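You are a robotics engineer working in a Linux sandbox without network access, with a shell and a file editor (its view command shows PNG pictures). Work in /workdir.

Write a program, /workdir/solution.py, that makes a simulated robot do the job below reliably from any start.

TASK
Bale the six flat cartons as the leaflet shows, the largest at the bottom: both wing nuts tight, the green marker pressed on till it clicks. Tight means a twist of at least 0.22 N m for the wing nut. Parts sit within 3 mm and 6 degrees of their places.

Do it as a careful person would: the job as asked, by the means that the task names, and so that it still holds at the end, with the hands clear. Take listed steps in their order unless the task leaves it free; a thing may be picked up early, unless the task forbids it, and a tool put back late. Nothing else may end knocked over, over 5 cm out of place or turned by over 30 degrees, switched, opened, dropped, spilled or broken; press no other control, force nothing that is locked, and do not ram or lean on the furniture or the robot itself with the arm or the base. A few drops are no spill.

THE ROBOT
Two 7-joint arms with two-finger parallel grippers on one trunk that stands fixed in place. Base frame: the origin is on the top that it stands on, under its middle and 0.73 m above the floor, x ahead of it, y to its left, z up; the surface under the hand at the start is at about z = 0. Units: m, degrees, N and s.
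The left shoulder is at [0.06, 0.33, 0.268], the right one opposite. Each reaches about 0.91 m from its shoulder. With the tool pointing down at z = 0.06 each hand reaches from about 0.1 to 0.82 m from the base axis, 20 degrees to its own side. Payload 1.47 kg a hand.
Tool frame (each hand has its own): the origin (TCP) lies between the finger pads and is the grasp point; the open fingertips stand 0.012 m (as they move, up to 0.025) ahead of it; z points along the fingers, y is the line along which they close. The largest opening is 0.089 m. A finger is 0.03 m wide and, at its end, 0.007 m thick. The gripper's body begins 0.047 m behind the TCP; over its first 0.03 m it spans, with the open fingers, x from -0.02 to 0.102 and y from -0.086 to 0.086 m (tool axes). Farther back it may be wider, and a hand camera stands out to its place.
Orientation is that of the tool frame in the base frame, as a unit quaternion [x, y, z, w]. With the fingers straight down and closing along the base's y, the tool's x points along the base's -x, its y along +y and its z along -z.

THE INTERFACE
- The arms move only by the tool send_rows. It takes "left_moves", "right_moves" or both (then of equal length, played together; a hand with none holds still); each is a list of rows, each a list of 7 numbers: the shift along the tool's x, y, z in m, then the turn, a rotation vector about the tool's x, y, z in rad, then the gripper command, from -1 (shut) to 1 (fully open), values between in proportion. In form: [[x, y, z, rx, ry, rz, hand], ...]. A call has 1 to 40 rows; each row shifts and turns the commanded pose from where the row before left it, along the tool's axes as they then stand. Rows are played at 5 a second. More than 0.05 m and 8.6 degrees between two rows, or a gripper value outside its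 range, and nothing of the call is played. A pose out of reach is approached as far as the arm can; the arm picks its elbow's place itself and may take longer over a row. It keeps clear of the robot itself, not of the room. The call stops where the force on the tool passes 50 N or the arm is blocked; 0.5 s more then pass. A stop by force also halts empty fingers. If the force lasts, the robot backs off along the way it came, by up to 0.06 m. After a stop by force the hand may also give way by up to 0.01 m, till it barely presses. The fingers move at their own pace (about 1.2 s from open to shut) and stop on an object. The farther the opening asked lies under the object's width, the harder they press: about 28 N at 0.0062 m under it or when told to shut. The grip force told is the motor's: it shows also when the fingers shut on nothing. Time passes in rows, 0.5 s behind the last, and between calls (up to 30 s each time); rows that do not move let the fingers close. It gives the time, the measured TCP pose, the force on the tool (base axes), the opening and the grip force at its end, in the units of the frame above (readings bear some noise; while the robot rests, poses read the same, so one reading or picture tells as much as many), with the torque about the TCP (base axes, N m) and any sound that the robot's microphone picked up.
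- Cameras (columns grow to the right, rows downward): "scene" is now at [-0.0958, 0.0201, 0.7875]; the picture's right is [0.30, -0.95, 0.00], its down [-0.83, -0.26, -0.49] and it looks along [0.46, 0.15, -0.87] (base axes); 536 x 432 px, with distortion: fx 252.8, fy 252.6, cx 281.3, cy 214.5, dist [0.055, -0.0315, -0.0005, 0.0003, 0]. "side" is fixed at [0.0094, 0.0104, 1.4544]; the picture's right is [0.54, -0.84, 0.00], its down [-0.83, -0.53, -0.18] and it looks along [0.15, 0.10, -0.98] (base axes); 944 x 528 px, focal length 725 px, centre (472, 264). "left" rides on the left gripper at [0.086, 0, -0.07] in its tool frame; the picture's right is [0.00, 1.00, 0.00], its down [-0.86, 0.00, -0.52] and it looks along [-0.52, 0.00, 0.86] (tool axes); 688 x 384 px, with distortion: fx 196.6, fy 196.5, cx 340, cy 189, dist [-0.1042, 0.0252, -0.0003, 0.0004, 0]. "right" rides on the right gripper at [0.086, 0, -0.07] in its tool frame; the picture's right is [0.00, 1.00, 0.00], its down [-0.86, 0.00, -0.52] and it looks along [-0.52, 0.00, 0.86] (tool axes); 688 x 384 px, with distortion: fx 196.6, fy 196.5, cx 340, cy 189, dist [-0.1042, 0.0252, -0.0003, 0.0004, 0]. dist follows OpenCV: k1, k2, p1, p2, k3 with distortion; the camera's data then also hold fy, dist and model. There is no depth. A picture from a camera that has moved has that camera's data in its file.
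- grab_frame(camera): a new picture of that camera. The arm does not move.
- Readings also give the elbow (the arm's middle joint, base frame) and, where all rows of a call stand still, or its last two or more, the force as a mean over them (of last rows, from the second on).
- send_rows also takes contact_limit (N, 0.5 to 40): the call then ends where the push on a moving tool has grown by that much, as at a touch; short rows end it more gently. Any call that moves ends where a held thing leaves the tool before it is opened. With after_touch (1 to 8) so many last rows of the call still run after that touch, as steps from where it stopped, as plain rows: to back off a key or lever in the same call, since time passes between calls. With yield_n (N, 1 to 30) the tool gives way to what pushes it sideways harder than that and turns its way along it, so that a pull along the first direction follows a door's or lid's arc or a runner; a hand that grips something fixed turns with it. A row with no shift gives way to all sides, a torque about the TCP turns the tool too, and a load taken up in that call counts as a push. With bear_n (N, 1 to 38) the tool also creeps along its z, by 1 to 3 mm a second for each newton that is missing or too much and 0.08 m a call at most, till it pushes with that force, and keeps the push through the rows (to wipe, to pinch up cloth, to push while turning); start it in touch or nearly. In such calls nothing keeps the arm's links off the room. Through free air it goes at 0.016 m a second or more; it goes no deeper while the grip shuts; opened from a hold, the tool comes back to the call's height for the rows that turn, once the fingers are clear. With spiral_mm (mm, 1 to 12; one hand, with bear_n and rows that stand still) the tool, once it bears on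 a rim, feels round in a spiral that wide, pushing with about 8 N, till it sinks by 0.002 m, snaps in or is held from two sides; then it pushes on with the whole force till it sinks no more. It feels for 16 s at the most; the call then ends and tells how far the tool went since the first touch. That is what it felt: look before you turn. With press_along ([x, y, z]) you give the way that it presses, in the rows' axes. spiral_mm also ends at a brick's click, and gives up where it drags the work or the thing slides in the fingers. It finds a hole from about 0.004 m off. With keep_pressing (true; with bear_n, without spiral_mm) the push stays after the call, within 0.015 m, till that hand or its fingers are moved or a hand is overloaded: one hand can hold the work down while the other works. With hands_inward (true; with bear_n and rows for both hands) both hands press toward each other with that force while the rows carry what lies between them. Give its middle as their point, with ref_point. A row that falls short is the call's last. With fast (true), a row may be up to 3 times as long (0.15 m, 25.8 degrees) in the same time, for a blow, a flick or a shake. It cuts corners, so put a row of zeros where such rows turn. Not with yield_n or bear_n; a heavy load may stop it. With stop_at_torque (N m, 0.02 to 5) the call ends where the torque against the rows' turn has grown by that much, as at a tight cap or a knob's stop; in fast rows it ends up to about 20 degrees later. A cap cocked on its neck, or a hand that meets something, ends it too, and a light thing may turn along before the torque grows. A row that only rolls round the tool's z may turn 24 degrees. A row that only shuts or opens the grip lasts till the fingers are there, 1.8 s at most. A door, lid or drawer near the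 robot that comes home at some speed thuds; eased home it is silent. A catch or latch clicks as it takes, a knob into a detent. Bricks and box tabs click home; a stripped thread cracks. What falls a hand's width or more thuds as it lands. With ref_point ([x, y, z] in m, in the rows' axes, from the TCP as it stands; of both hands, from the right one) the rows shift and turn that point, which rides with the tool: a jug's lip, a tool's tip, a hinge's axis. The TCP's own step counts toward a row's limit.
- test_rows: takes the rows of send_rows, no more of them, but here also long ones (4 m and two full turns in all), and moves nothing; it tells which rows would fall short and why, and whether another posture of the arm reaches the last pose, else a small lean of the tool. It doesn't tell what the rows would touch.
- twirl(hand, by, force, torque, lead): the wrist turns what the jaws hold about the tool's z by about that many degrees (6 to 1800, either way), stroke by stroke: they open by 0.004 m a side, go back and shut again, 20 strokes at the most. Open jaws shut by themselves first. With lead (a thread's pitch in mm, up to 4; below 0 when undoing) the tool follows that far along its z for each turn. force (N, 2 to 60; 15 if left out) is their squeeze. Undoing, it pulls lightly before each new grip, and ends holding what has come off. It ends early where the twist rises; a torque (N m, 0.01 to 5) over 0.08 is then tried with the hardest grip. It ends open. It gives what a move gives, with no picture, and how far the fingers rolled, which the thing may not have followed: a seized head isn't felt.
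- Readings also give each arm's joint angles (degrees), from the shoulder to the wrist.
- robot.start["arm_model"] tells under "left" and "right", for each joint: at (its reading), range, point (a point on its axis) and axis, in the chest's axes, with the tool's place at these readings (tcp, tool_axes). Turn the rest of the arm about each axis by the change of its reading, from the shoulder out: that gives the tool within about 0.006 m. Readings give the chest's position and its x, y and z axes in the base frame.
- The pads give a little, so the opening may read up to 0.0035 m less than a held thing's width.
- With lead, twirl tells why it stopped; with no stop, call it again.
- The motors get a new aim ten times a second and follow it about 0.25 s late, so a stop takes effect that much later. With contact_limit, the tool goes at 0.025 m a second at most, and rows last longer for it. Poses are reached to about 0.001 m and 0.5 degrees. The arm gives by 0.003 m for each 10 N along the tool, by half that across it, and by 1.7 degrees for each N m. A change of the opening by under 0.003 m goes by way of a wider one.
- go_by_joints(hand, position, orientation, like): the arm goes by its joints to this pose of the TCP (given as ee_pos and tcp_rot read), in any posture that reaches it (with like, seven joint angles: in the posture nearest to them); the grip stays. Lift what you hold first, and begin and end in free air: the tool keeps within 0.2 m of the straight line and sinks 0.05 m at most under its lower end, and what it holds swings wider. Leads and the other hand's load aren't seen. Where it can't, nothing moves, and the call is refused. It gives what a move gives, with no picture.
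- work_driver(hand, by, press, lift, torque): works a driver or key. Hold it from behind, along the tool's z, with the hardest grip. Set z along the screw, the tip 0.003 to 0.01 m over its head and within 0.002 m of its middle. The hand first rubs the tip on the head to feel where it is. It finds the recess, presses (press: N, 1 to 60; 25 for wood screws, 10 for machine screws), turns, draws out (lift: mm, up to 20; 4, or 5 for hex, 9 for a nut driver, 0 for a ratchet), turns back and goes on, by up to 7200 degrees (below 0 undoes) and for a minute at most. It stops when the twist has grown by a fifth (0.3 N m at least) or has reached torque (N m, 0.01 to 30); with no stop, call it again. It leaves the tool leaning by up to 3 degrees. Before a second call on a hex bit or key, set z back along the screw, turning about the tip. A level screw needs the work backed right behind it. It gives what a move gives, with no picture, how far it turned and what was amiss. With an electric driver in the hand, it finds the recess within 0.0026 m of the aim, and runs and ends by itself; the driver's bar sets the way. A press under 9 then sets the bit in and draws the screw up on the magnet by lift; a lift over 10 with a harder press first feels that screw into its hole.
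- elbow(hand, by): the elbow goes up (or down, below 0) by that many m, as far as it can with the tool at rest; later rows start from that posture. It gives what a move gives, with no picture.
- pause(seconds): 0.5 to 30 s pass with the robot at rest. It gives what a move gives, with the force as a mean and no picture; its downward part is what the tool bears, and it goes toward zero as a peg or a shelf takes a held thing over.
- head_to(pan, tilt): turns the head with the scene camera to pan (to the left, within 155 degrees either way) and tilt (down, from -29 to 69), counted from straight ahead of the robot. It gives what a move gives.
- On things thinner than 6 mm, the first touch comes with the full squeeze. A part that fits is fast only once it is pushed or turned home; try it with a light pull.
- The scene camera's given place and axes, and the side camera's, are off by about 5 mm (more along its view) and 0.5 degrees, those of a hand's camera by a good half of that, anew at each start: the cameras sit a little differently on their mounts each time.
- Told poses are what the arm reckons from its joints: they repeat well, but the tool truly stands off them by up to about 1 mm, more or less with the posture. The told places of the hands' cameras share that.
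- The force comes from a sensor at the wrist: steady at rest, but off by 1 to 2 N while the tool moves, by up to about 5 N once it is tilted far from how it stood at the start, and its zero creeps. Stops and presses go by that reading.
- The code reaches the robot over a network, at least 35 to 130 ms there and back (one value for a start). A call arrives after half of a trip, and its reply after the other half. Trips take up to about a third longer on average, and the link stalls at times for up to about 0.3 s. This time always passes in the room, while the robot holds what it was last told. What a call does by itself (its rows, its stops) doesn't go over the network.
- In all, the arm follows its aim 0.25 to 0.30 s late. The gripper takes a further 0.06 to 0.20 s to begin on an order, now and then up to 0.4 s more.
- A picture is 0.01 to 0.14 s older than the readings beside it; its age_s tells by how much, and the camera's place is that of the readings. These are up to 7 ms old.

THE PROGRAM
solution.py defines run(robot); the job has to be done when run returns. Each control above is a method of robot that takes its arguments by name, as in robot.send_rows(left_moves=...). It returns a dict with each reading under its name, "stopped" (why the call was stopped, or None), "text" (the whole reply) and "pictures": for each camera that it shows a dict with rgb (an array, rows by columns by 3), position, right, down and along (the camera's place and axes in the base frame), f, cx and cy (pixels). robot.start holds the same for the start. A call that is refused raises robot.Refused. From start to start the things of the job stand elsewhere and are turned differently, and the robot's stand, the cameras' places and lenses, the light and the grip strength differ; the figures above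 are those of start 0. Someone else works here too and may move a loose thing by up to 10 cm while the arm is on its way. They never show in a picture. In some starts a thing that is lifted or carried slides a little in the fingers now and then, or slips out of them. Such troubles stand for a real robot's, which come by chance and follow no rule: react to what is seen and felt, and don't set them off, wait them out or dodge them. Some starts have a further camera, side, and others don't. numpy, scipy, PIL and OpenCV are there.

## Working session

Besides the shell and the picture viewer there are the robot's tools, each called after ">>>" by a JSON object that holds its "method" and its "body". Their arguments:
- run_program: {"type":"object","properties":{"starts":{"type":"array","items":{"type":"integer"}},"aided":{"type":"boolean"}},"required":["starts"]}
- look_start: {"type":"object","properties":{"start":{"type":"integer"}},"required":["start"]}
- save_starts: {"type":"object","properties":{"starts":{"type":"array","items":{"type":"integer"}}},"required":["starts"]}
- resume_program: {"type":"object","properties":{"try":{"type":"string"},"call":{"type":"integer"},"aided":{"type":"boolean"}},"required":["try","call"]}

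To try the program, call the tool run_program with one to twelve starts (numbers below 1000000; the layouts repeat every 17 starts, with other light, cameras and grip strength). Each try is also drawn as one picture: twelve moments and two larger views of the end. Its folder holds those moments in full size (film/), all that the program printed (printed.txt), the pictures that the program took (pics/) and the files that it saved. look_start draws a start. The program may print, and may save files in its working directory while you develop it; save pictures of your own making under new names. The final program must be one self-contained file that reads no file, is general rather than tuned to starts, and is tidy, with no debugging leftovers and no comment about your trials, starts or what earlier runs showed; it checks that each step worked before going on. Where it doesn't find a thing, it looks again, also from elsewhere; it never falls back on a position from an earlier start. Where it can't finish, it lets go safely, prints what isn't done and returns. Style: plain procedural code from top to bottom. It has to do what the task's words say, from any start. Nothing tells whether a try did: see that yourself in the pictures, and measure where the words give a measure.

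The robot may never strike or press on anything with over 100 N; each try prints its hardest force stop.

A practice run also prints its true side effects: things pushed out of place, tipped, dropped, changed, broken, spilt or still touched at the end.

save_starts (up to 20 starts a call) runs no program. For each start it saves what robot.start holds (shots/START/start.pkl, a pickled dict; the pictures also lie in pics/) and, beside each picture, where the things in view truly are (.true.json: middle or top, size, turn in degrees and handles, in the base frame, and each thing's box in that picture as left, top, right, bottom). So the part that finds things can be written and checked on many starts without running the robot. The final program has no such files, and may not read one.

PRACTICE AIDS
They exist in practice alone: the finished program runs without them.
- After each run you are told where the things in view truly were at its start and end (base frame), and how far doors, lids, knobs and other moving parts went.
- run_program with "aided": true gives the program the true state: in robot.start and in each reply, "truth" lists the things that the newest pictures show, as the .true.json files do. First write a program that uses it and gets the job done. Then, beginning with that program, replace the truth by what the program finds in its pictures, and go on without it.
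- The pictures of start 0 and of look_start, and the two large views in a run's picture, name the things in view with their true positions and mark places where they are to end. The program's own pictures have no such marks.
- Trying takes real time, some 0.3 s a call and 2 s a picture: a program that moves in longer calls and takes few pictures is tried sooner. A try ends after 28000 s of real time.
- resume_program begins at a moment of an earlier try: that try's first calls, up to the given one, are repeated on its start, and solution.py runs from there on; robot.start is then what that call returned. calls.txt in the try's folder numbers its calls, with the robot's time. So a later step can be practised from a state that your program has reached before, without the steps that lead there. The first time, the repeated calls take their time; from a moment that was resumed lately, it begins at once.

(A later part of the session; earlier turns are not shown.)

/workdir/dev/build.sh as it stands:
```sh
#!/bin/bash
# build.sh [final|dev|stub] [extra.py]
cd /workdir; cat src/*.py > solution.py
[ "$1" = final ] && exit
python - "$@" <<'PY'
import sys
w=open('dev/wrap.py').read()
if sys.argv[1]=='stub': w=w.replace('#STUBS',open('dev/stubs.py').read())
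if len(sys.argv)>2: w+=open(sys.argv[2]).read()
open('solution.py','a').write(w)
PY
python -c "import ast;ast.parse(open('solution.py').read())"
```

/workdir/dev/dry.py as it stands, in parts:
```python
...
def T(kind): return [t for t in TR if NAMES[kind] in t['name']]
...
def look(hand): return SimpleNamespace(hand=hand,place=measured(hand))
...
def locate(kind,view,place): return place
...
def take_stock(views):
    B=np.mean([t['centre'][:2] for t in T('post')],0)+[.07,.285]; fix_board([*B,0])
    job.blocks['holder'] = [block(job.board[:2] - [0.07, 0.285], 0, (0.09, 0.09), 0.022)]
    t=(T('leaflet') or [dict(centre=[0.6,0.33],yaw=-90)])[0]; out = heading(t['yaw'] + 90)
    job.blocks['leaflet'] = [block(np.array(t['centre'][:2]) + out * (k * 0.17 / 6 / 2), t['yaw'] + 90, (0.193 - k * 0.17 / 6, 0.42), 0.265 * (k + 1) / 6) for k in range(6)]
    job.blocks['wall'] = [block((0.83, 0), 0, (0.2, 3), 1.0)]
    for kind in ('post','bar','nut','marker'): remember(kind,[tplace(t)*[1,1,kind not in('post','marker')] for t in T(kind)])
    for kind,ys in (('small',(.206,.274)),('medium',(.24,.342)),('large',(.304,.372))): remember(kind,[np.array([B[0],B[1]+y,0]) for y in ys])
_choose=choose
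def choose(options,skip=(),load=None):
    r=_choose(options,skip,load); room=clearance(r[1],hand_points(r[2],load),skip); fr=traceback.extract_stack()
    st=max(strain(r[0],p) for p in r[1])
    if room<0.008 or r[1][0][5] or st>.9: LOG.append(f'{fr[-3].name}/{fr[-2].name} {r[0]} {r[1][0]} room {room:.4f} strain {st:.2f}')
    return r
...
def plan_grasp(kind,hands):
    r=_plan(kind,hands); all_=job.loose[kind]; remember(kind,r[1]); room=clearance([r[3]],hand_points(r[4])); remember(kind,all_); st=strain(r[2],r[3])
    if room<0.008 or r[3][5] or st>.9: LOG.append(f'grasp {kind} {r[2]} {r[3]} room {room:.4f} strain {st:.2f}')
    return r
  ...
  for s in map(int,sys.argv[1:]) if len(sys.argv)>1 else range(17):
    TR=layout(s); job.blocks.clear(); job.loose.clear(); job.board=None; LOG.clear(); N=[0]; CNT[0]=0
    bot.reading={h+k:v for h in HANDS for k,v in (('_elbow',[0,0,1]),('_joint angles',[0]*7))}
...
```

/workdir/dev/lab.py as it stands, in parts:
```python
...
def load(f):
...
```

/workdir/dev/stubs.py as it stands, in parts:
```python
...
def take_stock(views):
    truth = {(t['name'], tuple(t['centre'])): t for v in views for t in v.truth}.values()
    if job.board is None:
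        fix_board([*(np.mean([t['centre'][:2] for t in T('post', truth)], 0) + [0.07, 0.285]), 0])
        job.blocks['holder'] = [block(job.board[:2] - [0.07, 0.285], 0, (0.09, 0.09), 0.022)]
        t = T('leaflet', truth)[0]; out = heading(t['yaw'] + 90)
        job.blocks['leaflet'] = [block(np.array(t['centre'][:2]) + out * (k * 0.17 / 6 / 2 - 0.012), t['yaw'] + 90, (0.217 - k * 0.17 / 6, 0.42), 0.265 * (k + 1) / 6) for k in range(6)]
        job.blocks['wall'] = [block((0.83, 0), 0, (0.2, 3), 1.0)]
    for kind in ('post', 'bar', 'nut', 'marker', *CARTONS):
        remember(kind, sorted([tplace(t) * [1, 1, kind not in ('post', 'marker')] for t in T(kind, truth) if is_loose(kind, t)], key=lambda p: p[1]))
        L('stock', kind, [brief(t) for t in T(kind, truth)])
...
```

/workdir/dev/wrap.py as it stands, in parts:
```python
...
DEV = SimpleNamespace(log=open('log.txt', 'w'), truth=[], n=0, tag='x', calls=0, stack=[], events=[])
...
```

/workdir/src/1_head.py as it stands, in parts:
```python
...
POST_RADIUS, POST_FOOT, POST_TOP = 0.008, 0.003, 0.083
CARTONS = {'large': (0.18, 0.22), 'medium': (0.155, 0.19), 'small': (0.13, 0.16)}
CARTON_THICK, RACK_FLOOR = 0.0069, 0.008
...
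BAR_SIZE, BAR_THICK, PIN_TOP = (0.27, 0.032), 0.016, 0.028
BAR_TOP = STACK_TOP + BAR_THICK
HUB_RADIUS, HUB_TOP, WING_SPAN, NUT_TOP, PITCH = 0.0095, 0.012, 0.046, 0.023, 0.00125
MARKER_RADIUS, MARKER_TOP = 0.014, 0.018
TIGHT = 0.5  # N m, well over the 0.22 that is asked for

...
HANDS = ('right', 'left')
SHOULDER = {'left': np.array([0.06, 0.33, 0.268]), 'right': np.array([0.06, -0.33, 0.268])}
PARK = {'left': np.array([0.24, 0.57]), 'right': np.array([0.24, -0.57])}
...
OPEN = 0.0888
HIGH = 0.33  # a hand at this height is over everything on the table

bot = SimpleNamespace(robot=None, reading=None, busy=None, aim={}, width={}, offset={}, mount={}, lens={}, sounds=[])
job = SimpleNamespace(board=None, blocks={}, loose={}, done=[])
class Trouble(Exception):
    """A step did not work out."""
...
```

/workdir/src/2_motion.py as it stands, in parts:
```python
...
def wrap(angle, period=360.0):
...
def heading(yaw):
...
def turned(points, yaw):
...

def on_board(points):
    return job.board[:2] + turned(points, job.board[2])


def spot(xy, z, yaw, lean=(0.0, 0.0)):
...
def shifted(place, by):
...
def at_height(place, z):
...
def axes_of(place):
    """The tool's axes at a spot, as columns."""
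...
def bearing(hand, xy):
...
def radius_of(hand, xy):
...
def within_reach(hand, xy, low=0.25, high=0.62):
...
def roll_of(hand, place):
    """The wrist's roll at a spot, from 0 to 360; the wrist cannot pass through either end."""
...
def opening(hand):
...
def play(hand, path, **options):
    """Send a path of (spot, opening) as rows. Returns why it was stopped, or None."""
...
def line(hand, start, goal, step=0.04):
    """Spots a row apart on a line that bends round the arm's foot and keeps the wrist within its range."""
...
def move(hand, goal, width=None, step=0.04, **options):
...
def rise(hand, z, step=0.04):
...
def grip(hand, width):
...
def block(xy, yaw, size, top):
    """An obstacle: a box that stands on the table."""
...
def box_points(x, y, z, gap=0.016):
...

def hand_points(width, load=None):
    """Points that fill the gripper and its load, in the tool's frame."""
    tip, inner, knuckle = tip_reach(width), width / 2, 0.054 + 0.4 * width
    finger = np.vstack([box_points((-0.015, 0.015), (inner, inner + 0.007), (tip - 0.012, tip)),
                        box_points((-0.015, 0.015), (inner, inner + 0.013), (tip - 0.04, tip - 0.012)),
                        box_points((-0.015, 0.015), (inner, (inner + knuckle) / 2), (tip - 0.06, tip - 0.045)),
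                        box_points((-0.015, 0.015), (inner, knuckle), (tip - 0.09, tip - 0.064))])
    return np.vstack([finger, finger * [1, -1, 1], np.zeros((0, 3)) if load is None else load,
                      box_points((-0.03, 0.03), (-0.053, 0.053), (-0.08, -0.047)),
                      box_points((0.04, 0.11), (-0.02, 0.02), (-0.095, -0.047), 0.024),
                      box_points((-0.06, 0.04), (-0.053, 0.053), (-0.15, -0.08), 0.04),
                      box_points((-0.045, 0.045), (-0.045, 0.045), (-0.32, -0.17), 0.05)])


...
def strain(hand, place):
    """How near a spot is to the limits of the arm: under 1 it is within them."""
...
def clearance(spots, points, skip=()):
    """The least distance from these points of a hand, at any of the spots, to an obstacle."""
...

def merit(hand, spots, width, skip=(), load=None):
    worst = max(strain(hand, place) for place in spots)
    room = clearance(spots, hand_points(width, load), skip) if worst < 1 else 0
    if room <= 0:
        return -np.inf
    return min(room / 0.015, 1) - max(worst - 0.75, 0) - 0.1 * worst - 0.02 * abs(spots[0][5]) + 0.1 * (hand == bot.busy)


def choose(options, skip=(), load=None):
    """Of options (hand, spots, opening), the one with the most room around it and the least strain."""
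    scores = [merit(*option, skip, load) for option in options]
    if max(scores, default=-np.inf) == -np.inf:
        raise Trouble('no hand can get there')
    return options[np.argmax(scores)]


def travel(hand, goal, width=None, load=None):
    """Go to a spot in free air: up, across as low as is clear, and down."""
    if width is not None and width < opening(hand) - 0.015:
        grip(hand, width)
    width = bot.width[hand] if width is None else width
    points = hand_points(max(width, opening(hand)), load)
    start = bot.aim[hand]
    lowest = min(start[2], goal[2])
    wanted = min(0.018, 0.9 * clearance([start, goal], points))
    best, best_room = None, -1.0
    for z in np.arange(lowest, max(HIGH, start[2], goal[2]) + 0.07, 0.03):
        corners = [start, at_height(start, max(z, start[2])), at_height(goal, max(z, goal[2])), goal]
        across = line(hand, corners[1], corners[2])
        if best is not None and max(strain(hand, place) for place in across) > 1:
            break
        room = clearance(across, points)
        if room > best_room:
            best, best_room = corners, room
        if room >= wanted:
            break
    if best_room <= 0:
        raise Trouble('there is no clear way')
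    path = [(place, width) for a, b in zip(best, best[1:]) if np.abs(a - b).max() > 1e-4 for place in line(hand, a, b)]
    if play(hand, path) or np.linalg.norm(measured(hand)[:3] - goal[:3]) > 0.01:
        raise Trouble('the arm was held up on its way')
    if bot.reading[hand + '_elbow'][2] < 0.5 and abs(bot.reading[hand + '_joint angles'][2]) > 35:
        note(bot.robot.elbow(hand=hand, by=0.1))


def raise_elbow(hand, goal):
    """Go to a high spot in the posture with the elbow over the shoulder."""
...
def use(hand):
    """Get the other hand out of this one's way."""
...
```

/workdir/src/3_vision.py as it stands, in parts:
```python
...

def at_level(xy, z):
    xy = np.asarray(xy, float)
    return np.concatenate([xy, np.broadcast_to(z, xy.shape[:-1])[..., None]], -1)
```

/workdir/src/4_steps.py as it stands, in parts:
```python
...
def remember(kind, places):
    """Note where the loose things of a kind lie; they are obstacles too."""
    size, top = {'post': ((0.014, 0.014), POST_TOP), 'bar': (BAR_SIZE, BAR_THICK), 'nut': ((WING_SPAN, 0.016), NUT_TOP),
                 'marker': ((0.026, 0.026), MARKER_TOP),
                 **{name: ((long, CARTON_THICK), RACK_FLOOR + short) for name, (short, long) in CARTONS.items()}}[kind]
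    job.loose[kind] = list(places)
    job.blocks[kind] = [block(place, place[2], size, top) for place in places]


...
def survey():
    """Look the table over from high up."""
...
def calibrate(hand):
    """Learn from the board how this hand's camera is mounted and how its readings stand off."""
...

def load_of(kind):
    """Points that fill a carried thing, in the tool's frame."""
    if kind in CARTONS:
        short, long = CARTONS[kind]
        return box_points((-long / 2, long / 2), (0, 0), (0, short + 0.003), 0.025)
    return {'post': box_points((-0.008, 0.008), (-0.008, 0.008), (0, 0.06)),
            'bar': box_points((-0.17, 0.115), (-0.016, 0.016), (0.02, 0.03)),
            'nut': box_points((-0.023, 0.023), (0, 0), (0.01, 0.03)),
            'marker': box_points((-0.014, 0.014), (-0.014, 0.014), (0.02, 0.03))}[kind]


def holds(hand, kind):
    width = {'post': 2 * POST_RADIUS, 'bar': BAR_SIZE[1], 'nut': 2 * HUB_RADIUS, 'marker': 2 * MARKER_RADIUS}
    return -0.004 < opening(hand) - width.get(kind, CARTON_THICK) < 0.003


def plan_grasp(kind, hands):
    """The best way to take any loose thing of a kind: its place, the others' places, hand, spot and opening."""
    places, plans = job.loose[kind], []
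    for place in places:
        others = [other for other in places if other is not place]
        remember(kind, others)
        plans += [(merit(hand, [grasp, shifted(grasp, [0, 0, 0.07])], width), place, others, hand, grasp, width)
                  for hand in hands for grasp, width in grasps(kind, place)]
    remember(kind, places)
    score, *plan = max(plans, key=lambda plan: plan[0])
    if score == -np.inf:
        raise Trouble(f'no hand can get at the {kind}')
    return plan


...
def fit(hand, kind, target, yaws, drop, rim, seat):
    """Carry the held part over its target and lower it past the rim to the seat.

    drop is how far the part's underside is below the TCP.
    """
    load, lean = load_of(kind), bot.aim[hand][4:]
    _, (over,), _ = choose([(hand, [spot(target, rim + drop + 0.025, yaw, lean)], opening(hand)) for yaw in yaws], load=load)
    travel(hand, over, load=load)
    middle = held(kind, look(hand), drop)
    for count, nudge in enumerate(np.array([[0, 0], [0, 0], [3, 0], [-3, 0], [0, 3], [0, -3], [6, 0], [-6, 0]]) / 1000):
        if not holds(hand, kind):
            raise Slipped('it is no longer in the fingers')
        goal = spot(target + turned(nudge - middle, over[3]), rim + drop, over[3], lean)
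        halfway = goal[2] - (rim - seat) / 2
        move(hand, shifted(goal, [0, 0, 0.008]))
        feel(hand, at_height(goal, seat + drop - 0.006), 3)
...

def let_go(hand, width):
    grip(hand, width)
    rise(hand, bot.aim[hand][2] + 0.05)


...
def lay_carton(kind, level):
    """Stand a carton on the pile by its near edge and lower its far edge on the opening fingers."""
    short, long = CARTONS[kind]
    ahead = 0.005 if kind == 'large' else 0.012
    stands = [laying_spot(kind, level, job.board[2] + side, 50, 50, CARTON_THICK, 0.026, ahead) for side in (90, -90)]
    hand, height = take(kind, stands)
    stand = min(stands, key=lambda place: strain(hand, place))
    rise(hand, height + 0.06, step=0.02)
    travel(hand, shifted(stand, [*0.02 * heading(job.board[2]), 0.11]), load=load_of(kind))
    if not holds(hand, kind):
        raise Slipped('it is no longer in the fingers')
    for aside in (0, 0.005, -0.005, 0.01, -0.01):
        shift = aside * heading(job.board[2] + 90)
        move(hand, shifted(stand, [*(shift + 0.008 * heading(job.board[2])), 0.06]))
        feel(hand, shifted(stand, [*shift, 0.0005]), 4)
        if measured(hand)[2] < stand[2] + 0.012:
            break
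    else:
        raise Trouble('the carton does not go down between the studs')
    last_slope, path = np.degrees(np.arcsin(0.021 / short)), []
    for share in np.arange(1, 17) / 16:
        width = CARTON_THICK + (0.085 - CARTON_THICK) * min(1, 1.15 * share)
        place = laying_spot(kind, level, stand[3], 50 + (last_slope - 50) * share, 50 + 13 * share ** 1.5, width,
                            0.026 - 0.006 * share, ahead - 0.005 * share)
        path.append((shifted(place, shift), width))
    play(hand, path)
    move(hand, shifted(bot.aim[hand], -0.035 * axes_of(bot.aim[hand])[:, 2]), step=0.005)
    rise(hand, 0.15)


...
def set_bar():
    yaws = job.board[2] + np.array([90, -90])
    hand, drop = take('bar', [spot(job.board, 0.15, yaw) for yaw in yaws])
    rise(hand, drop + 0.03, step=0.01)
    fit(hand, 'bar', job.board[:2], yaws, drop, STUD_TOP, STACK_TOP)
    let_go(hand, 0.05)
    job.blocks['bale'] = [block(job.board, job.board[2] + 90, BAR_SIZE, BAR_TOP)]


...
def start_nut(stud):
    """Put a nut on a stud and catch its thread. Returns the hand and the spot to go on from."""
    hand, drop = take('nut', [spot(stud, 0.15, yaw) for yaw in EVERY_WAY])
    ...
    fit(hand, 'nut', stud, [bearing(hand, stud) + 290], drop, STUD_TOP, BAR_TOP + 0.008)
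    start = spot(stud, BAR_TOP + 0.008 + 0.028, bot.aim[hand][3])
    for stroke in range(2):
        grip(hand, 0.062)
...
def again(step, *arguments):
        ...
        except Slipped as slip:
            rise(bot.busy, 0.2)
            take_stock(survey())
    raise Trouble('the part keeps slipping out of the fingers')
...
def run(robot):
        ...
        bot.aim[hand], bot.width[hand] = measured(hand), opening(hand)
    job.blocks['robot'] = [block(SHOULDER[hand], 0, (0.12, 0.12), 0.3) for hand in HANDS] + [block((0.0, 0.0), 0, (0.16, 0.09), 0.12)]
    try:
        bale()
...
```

View /workdir/pics/m.png

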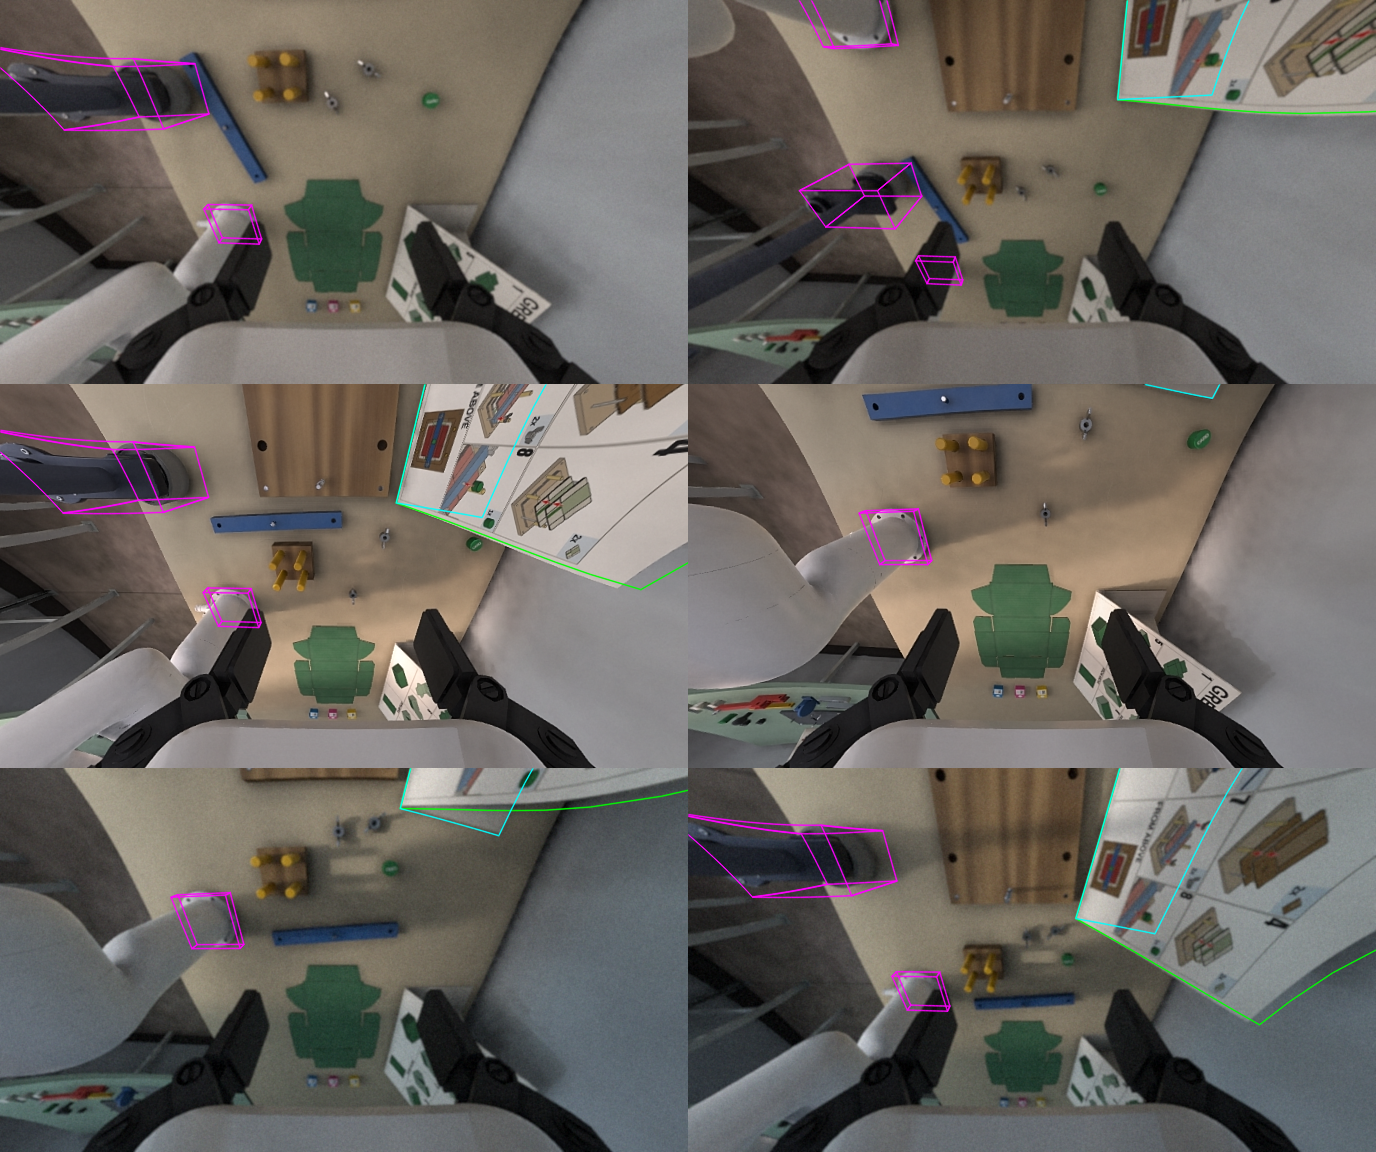

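```bash
cd /workdir && python - <<'EOF'
p='src/1_head.py'; s=open(p).read()
s=s.replace("TIGHT = 0.5","""# Length, width, foot and top of each loose thing as it waits on the table.
SIZES = {'post': (2 * POST_RADIUS, 2 * POST_RADIUS, POST_FOOT, POST_TOP), 'bar': (*BAR_SIZE, 0, BAR_THICK),
         'nut': (WING_SPAN, 2 * HUB_RADIUS, 0, NUT_TOP), 'marker': (2 * MARKER_RADIUS, 2 * MARKER_RADIUS, 0, MARKER_TOP),
         **{kind: (long, CARTON_THICK, RACK_FLOOR, RACK_FLOOR + short) for kind, (short, long) in CARTONS.items()}}
TIGHT = 0.5""")
s=s.replace("aim={}, width={},","aim={}, width={}, load={},").replace(" lens={},","")
open(p,'w').write(s)
p='src/2_motion.py'; s=open(p).read()
s=s.replace('''def hand_points(width, load=None):
    """Points that fill the gripper and its load, in the tool's frame."""''','''def body(size, place):
    """Points on the sides of an upright box, or of a cylinder if it is as wide as it is long."""
    length, width, foot, top = size
    if length == width:
        rim = heading(np.arange(0, 360, 15)).T * width / 2
    else:
        rim = box_points((-length / 2, length / 2), (-width / 2, width / 2), (0, 0))[::2, :2]
    heights = np.linspace(foot, top, int((top - foot) / 0.025) + 2)
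    return np.vstack([at_level(place[:2] + turned(rim, place[2]), z) for z in heights])


def hand_points(hand, width):
    """Points that fill the gripper and its load, in the tool's frame."""''')
s=s.replace("np.zeros((0, 3)) if load is None else load,","bot.load.get(hand, finger),")
s=s.replace("def merit(hand, spots, width, skip=(), load=None):","def merit(hand, spots, width, skip=()):").replace("hand_points(width, load), skip)","hand_points(hand, width), skip)")
s=s.replace("def choose(options, skip=(), load=None):","def choose(options, skip=()):").replace("merit(*option, skip, load)","merit(*option, skip)")
s=s.replace("def travel(hand, goal, width=None, load=None):","def travel(hand, goal, width=None):").replace("hand_points(max(width, opening(hand)), load)","hand_points(hand, max(width, opening(hand)))")
s=s.replace("wanted = min(0.018, 0.9 * clearance([start, goal], points))","wanted = np.clip(0.9 * clearance([start, goal], points), 0.003, 0.018)")
s=s.replace('''def on_board(points):''','''def at_level(xy, z):
    xy = np.asarray(xy, float)
    return np.concatenate([xy, np.broadcast_to(z, xy.shape[:-1])[..., None]], -1)


def on_board(points):''')
open(p,'w').write(s)
p='src/3_vision.py'; s=open(p).read()
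s=s[:s.index("def at_level")]
open(p,'w').write(s)
p='src/4_steps.py'; s=open(p).read()
s=s.replace(s[s.index("    size, top = {'post'"):s.index("    job.loose[kind] = list")],"")
s=s.replace("block(place, place[2], size, top) for place in places]","block(place, place[2], SIZES[kind][:2], SIZES[kind][3]) for place in places]")
s=s.replace(s[s.index("def load_of"):s.index("def holds")],"")
s=s.replace(s[s.index("    width = {'post'"):s.index("def plan_grasp")],"    return -0.004 < opening(hand) - SIZES[kind][1] < 0.003\n\n\n")
s=s.replace("""                remember(kind, others)
                return hand, height""","""                remember(kind, others)
                bot.load[hand] = (body(SIZES[kind], seen) - grasp[:3]) @ axes_of(grasp)
                return hand, height""")
s=s.replace("    load, lean = load_of(kind), bot.aim[hand][4:]","    lean = bot.aim[hand][4:]").replace(" for yaw in yaws], load=load)"," for yaw in yaws])").replace("travel(hand, over, load=load)","travel(hand, over)")
s=s.replace(", load=load_of(kind))",")")
s=s.replace("""def let_go(hand, width):
    grip(hand, width)
""","""def let_go(hand, width):
    grip(hand, width)
    bot.load.clear()
""")
s=s.replace("""    play(hand, path)
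    move(hand, shifted(bot.aim[hand], -0.035""","""    play(hand, path)
    bot.load.clear()
    move(hand, shifted(bot.aim[hand], -0.035""")
s=s.replace("""    start = spot(stud, BAR_TOP + 0.008 + 0.028, bot.aim[hand][3])
""","""    bot.load.clear()
    start = spot(stud, BAR_TOP + 0.008 + 0.028, bot.aim[hand][3])
""")
s=s.replace("""            rise(bot.busy, 0.2)
""","""            bot.load.clear()
            rise(bot.busy, 0.2)
""")
s=s.replace("""    job.blocks['robot'] = [block(SHOULDER[hand], 0, (0.12, 0.12), 0.3) for hand in HANDS] + [block((0.0, 0.0), 0, (0.16, 0.09), 0.12)]
""","""    job.blocks['robot'] = [block(xy, 0, (0.09, 0.09), 0.3) for xy in (*SHOULDER.values(), (0, 0))]
    job.blocks['robot'] += [block(xy, 0, (0.11, 0.11), 0.015) for xy in SHOULDER.values()]
""")
open(p,'w').write(s)
p='dev/dry.py'; s=open(p).read()
s=s.replace("def choose(options,skip=(),load=None):","def choose(options,skip=()):").replace("_choose(options,skip,load)","_choose(options,skip)").replace("hand_points(r[2],load)","hand_points(r[0],r[2])").replace("hand_points(r[4])","hand_points(r[2],r[4])").replace("room<0.008","room<0.005")
s=s.replace("job.blocks.clear();","job.blocks.clear(); bot.load.clear();")
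open(p,'w').write(s)
EOF
python dev/dry.py 6 12 4 7| cut -c1-170
cat > dev/x2.py <<'EOF'
def bale():
    rng = np.random.default_rng()
    for hand in HANDS:
        raise_elbow(hand, spot(PARK[hand], HIGH, bearing(hand, PARK[hand]) + 180))
    views = survey(); take_stock(views)
    DEV.stack.append('rack'); use('left')
    for y in (0.37, 0.29, 0.21):
        xy = within_reach('left', job.board[:2] + [-0.03, y], low=0.22)
        travel('left', spot(xy, HIGH, 180), OPEN); views.append(look('left'))
    DEV.stack.pop()
    take_stock(views)
    if not T('leaflet', [t for v in views for t in v.truth]): print('no leaflet truth')
    for hand in HANDS[::-1]:
        calibrate(hand)
    for kind in ('post', 'post', 'bar', 'nut', 'nut', 'marker', 'large', 'large', 'medium', 'small'):
        DEV.stack.append('take_' + kind)
        place, others, hand, grasp, width = plan_grasp(kind, HANDS)
        use(hand)
        travel(hand, shifted(grasp, [*rng.normal(0, 0.003, 2), 0.07, rng.normal(0, 2)]), width)
        v = look(hand); locate(kind, v, place)
        job.loose[kind] = others
        job.blocks['x' + kind] = job.blocks.get('x' + kind, []) + job.blocks[kind]
        DEV.stack.pop()
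EOF
python - <<'EOF'
p='/workdir/dev/stubs.py'; s=open(p).read()
s=s.replace("t = T('leaflet', truth)[0]; out","t = (T('leaflet', truth) or [dict(centre=[0.6, job.board[1]], yaw=-90)])[0]; out").replace("(k * 0.17 / 6 / 2 - 0.012), t['yaw'] + 90, (0.217 - k","(k * 0.17 / 6 / 2), t['yaw'] + 90, (0.193 - k")
open(p,'w').write(s)
p='/workdir/dev/wrap.py'; s=open(p).read()
open(p,'w').write(s)
EOF
dev/build.sh stub dev/x2.py
```

```text
Not finished: there is no clear way
6 Trouble('there is no clear way')['bale', 'again', 'set_post', 'take', 'travel'] [295]
     set_post/fit right [ 0.213  0.36   0.102 45.     0.     0.   ] room 0.0161 strain 0.96
12 ok [1957]
     start_nut/fit right [  0.315   0.32    0.153 358.58    0.      0.   ] room 0.0253 strain 0.96
4 ok [1980]
     grasp bar right [  0.395  -0.031   0.028 175.      0.      0.   ] room 0.0011 strain 0.46
7 ok [1574]
     grasp nut left [  0.546  -0.088   0.031  32.      0.    -20.   ] room 0.0034 strain 0.65
     start_nut/fit left [  0.315   0.22    0.156 266.666   0.    -20.   ] room 0.0252 strain 0.74
```

```bash
cd /workdir && python - <<'EOF'
p='src/2_motion.py'; s=open(p).read()
old=s[s.index("def travel("):s.index("    if play(hand, path) or")]
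s=s.replace(old,'''def raised(hand, place, z):
    """The spot lifted toward a height, as far as the arm reaches."""
    while z > place[2] and strain(hand, at_height(place, z)) > max(0.98, strain(hand, place)):
        z -= 0.01
    return at_height(place, max(z, place[2]))


def way(hand, start, goal, points):
    """Spots from start to goal: up, across as low as is clear, and down."""
    wanted = np.clip(0.9 * clearance([start, goal], points), 0.003, 0.018)
    best, best_room = None, 0.0
    for z in np.arange(min(start[2], goal[2]), HIGH + 0.07, 0.03):
        up, down = raised(hand, start, z), raised(hand, goal, z)
        middle = (up + down) / 2
        middle[:2] = within_reach(hand, middle, min(radius_of(hand, up), radius_of(hand, down), 0.25), 1.0)
        for share in (0.5, 0, 1):
            middle[3] = bearing(hand, middle) + roll_of(hand, start) * (1 - share) + roll_of(hand, goal) * share
            across = line(hand, up, raised(hand, middle, z)) + line(hand, raised(hand, middle, z), down)
            room = clearance(across, points)
            if room > best_room:
                best, best_room = line(hand, start, up) + across + line(hand, down, goal), room
            if room >= wanted:
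                return best
    if best is None:
        raise Trouble('there is no clear way')
    return best


def travel(hand, goal, width=None):
    """Go to a spot in free air."""
    if width is not None and width < opening(hand) - 0.015:
        grip(hand, width)
    width = bot.width[hand] if width is None else width
    path = [(place, width) for place in way(hand, bot.aim[hand], goal, hand_points(hand, max(width, opening(hand))))]
''')
open(p,'w').write(s)
EOF
time python dev/dry.py | cut -c1-170; dev/build.sh stub dev/x2.py
```

```text
0 ok [2051]
1 ok [1709]
2 ok [1797]
     grasp marker right [  0.645  -0.139   0.032  75.      0.    -20.   ] room 0.0165 strain 0.74
     set_marker/fit right [  0.315   0.1     0.146 180.      0.    -20.   ] room 0.0370 strain 0.41
3 ok [2101]
     grasp medium left [  0.265   0.39    0.162 180.      0.      0.   ] room 0.0095 strain 0.96
     grasp small left [  0.265   0.424   0.137 180.      0.      0.   ] room 0.0315 strain 0.91
     grasp small left [  0.265   0.356   0.137 180.      0.      0.   ] room 0.0601 strain 0.99
4 ok [2085]
     grasp bar right [  0.395  -0.031   0.028 175.      0.      0.   ] room 0.0011 strain 0.46
5 ok [1731]
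6 ok [2138]
     set_post/fit right [ 0.213  0.36   0.102 45.     0.     0.   ] room 0.0161 strain 0.96
     square_carton/view_of_pile right [  0.315   0.3     0.21  -90.      0.      0.   ] room 0.1205 strain 0.95
7 ok [1730]
     grasp nut left [  0.546  -0.088   0.031  32.      0.    -20.   ] room 0.0034 strain 0.65
     start_nut/fit left [  0.315   0.22    0.156 266.666   0.    -20.   ] room 0.0252 strain 0.74
8 ok [1719]
9 ok [1764]
     grasp marker right [  0.605  -0.121   0.032 105.      0.    -20.   ] room 0.0271 strain 0.58
     set_marker/fit right [  0.315   0.1     0.146 180.      0.    -20.   ] room 0.0370 strain 0.41
10 ok [1719]
     grasp nut left [  0.511  -0.129   0.031  59.      0.    -20.   ] room 0.0254 strain 0.80
     start_nut/fit left [  0.315   0.22    0.156 266.666   0.    -20.   ] room 0.0252 strain 0.74
11 ok [1770]
12 ok [2069]
     start_nut/fit right [  0.315   0.32    0.153 358.58    0.      0.   ] room 0.0253 strain 0.96
13 ok [2092]
     grasp bar right [0.344 0.015 0.028 5.    0.    0.   ] room 0.0040 strain 0.81
     start_nut/fit right [  0.315   0.32    0.153 358.58    0.      0.   ] room 0.0253 strain 0.96
14 ok [1734]
     grasp bar left [ 0.31  -0.082  0.028  2.     0.     0.   ] room 0.0027 strain 0.72
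15 ok [2224]
     set_post/fit right [ 0.213  0.36   0.102 45.     0.     0.   ] room 0.0161 strain 0.96
     square_carton/view_of_pile right [  0.315   0.3     0.21  -90.      0.      0.   ] room 0.1205 strain 0.95
     grasp nut left [ 0.482  0.063  0.028 73.     0.     0.   ] room 0.0030 strain 0.45
16 ok [1701]
     grasp bar left [  0.276  -0.083   0.028 165.      0.      0.   ] room 0.0020 strain 0.44
real	0m45.341s
user	0m45.324s
sys	0m0.180s
```

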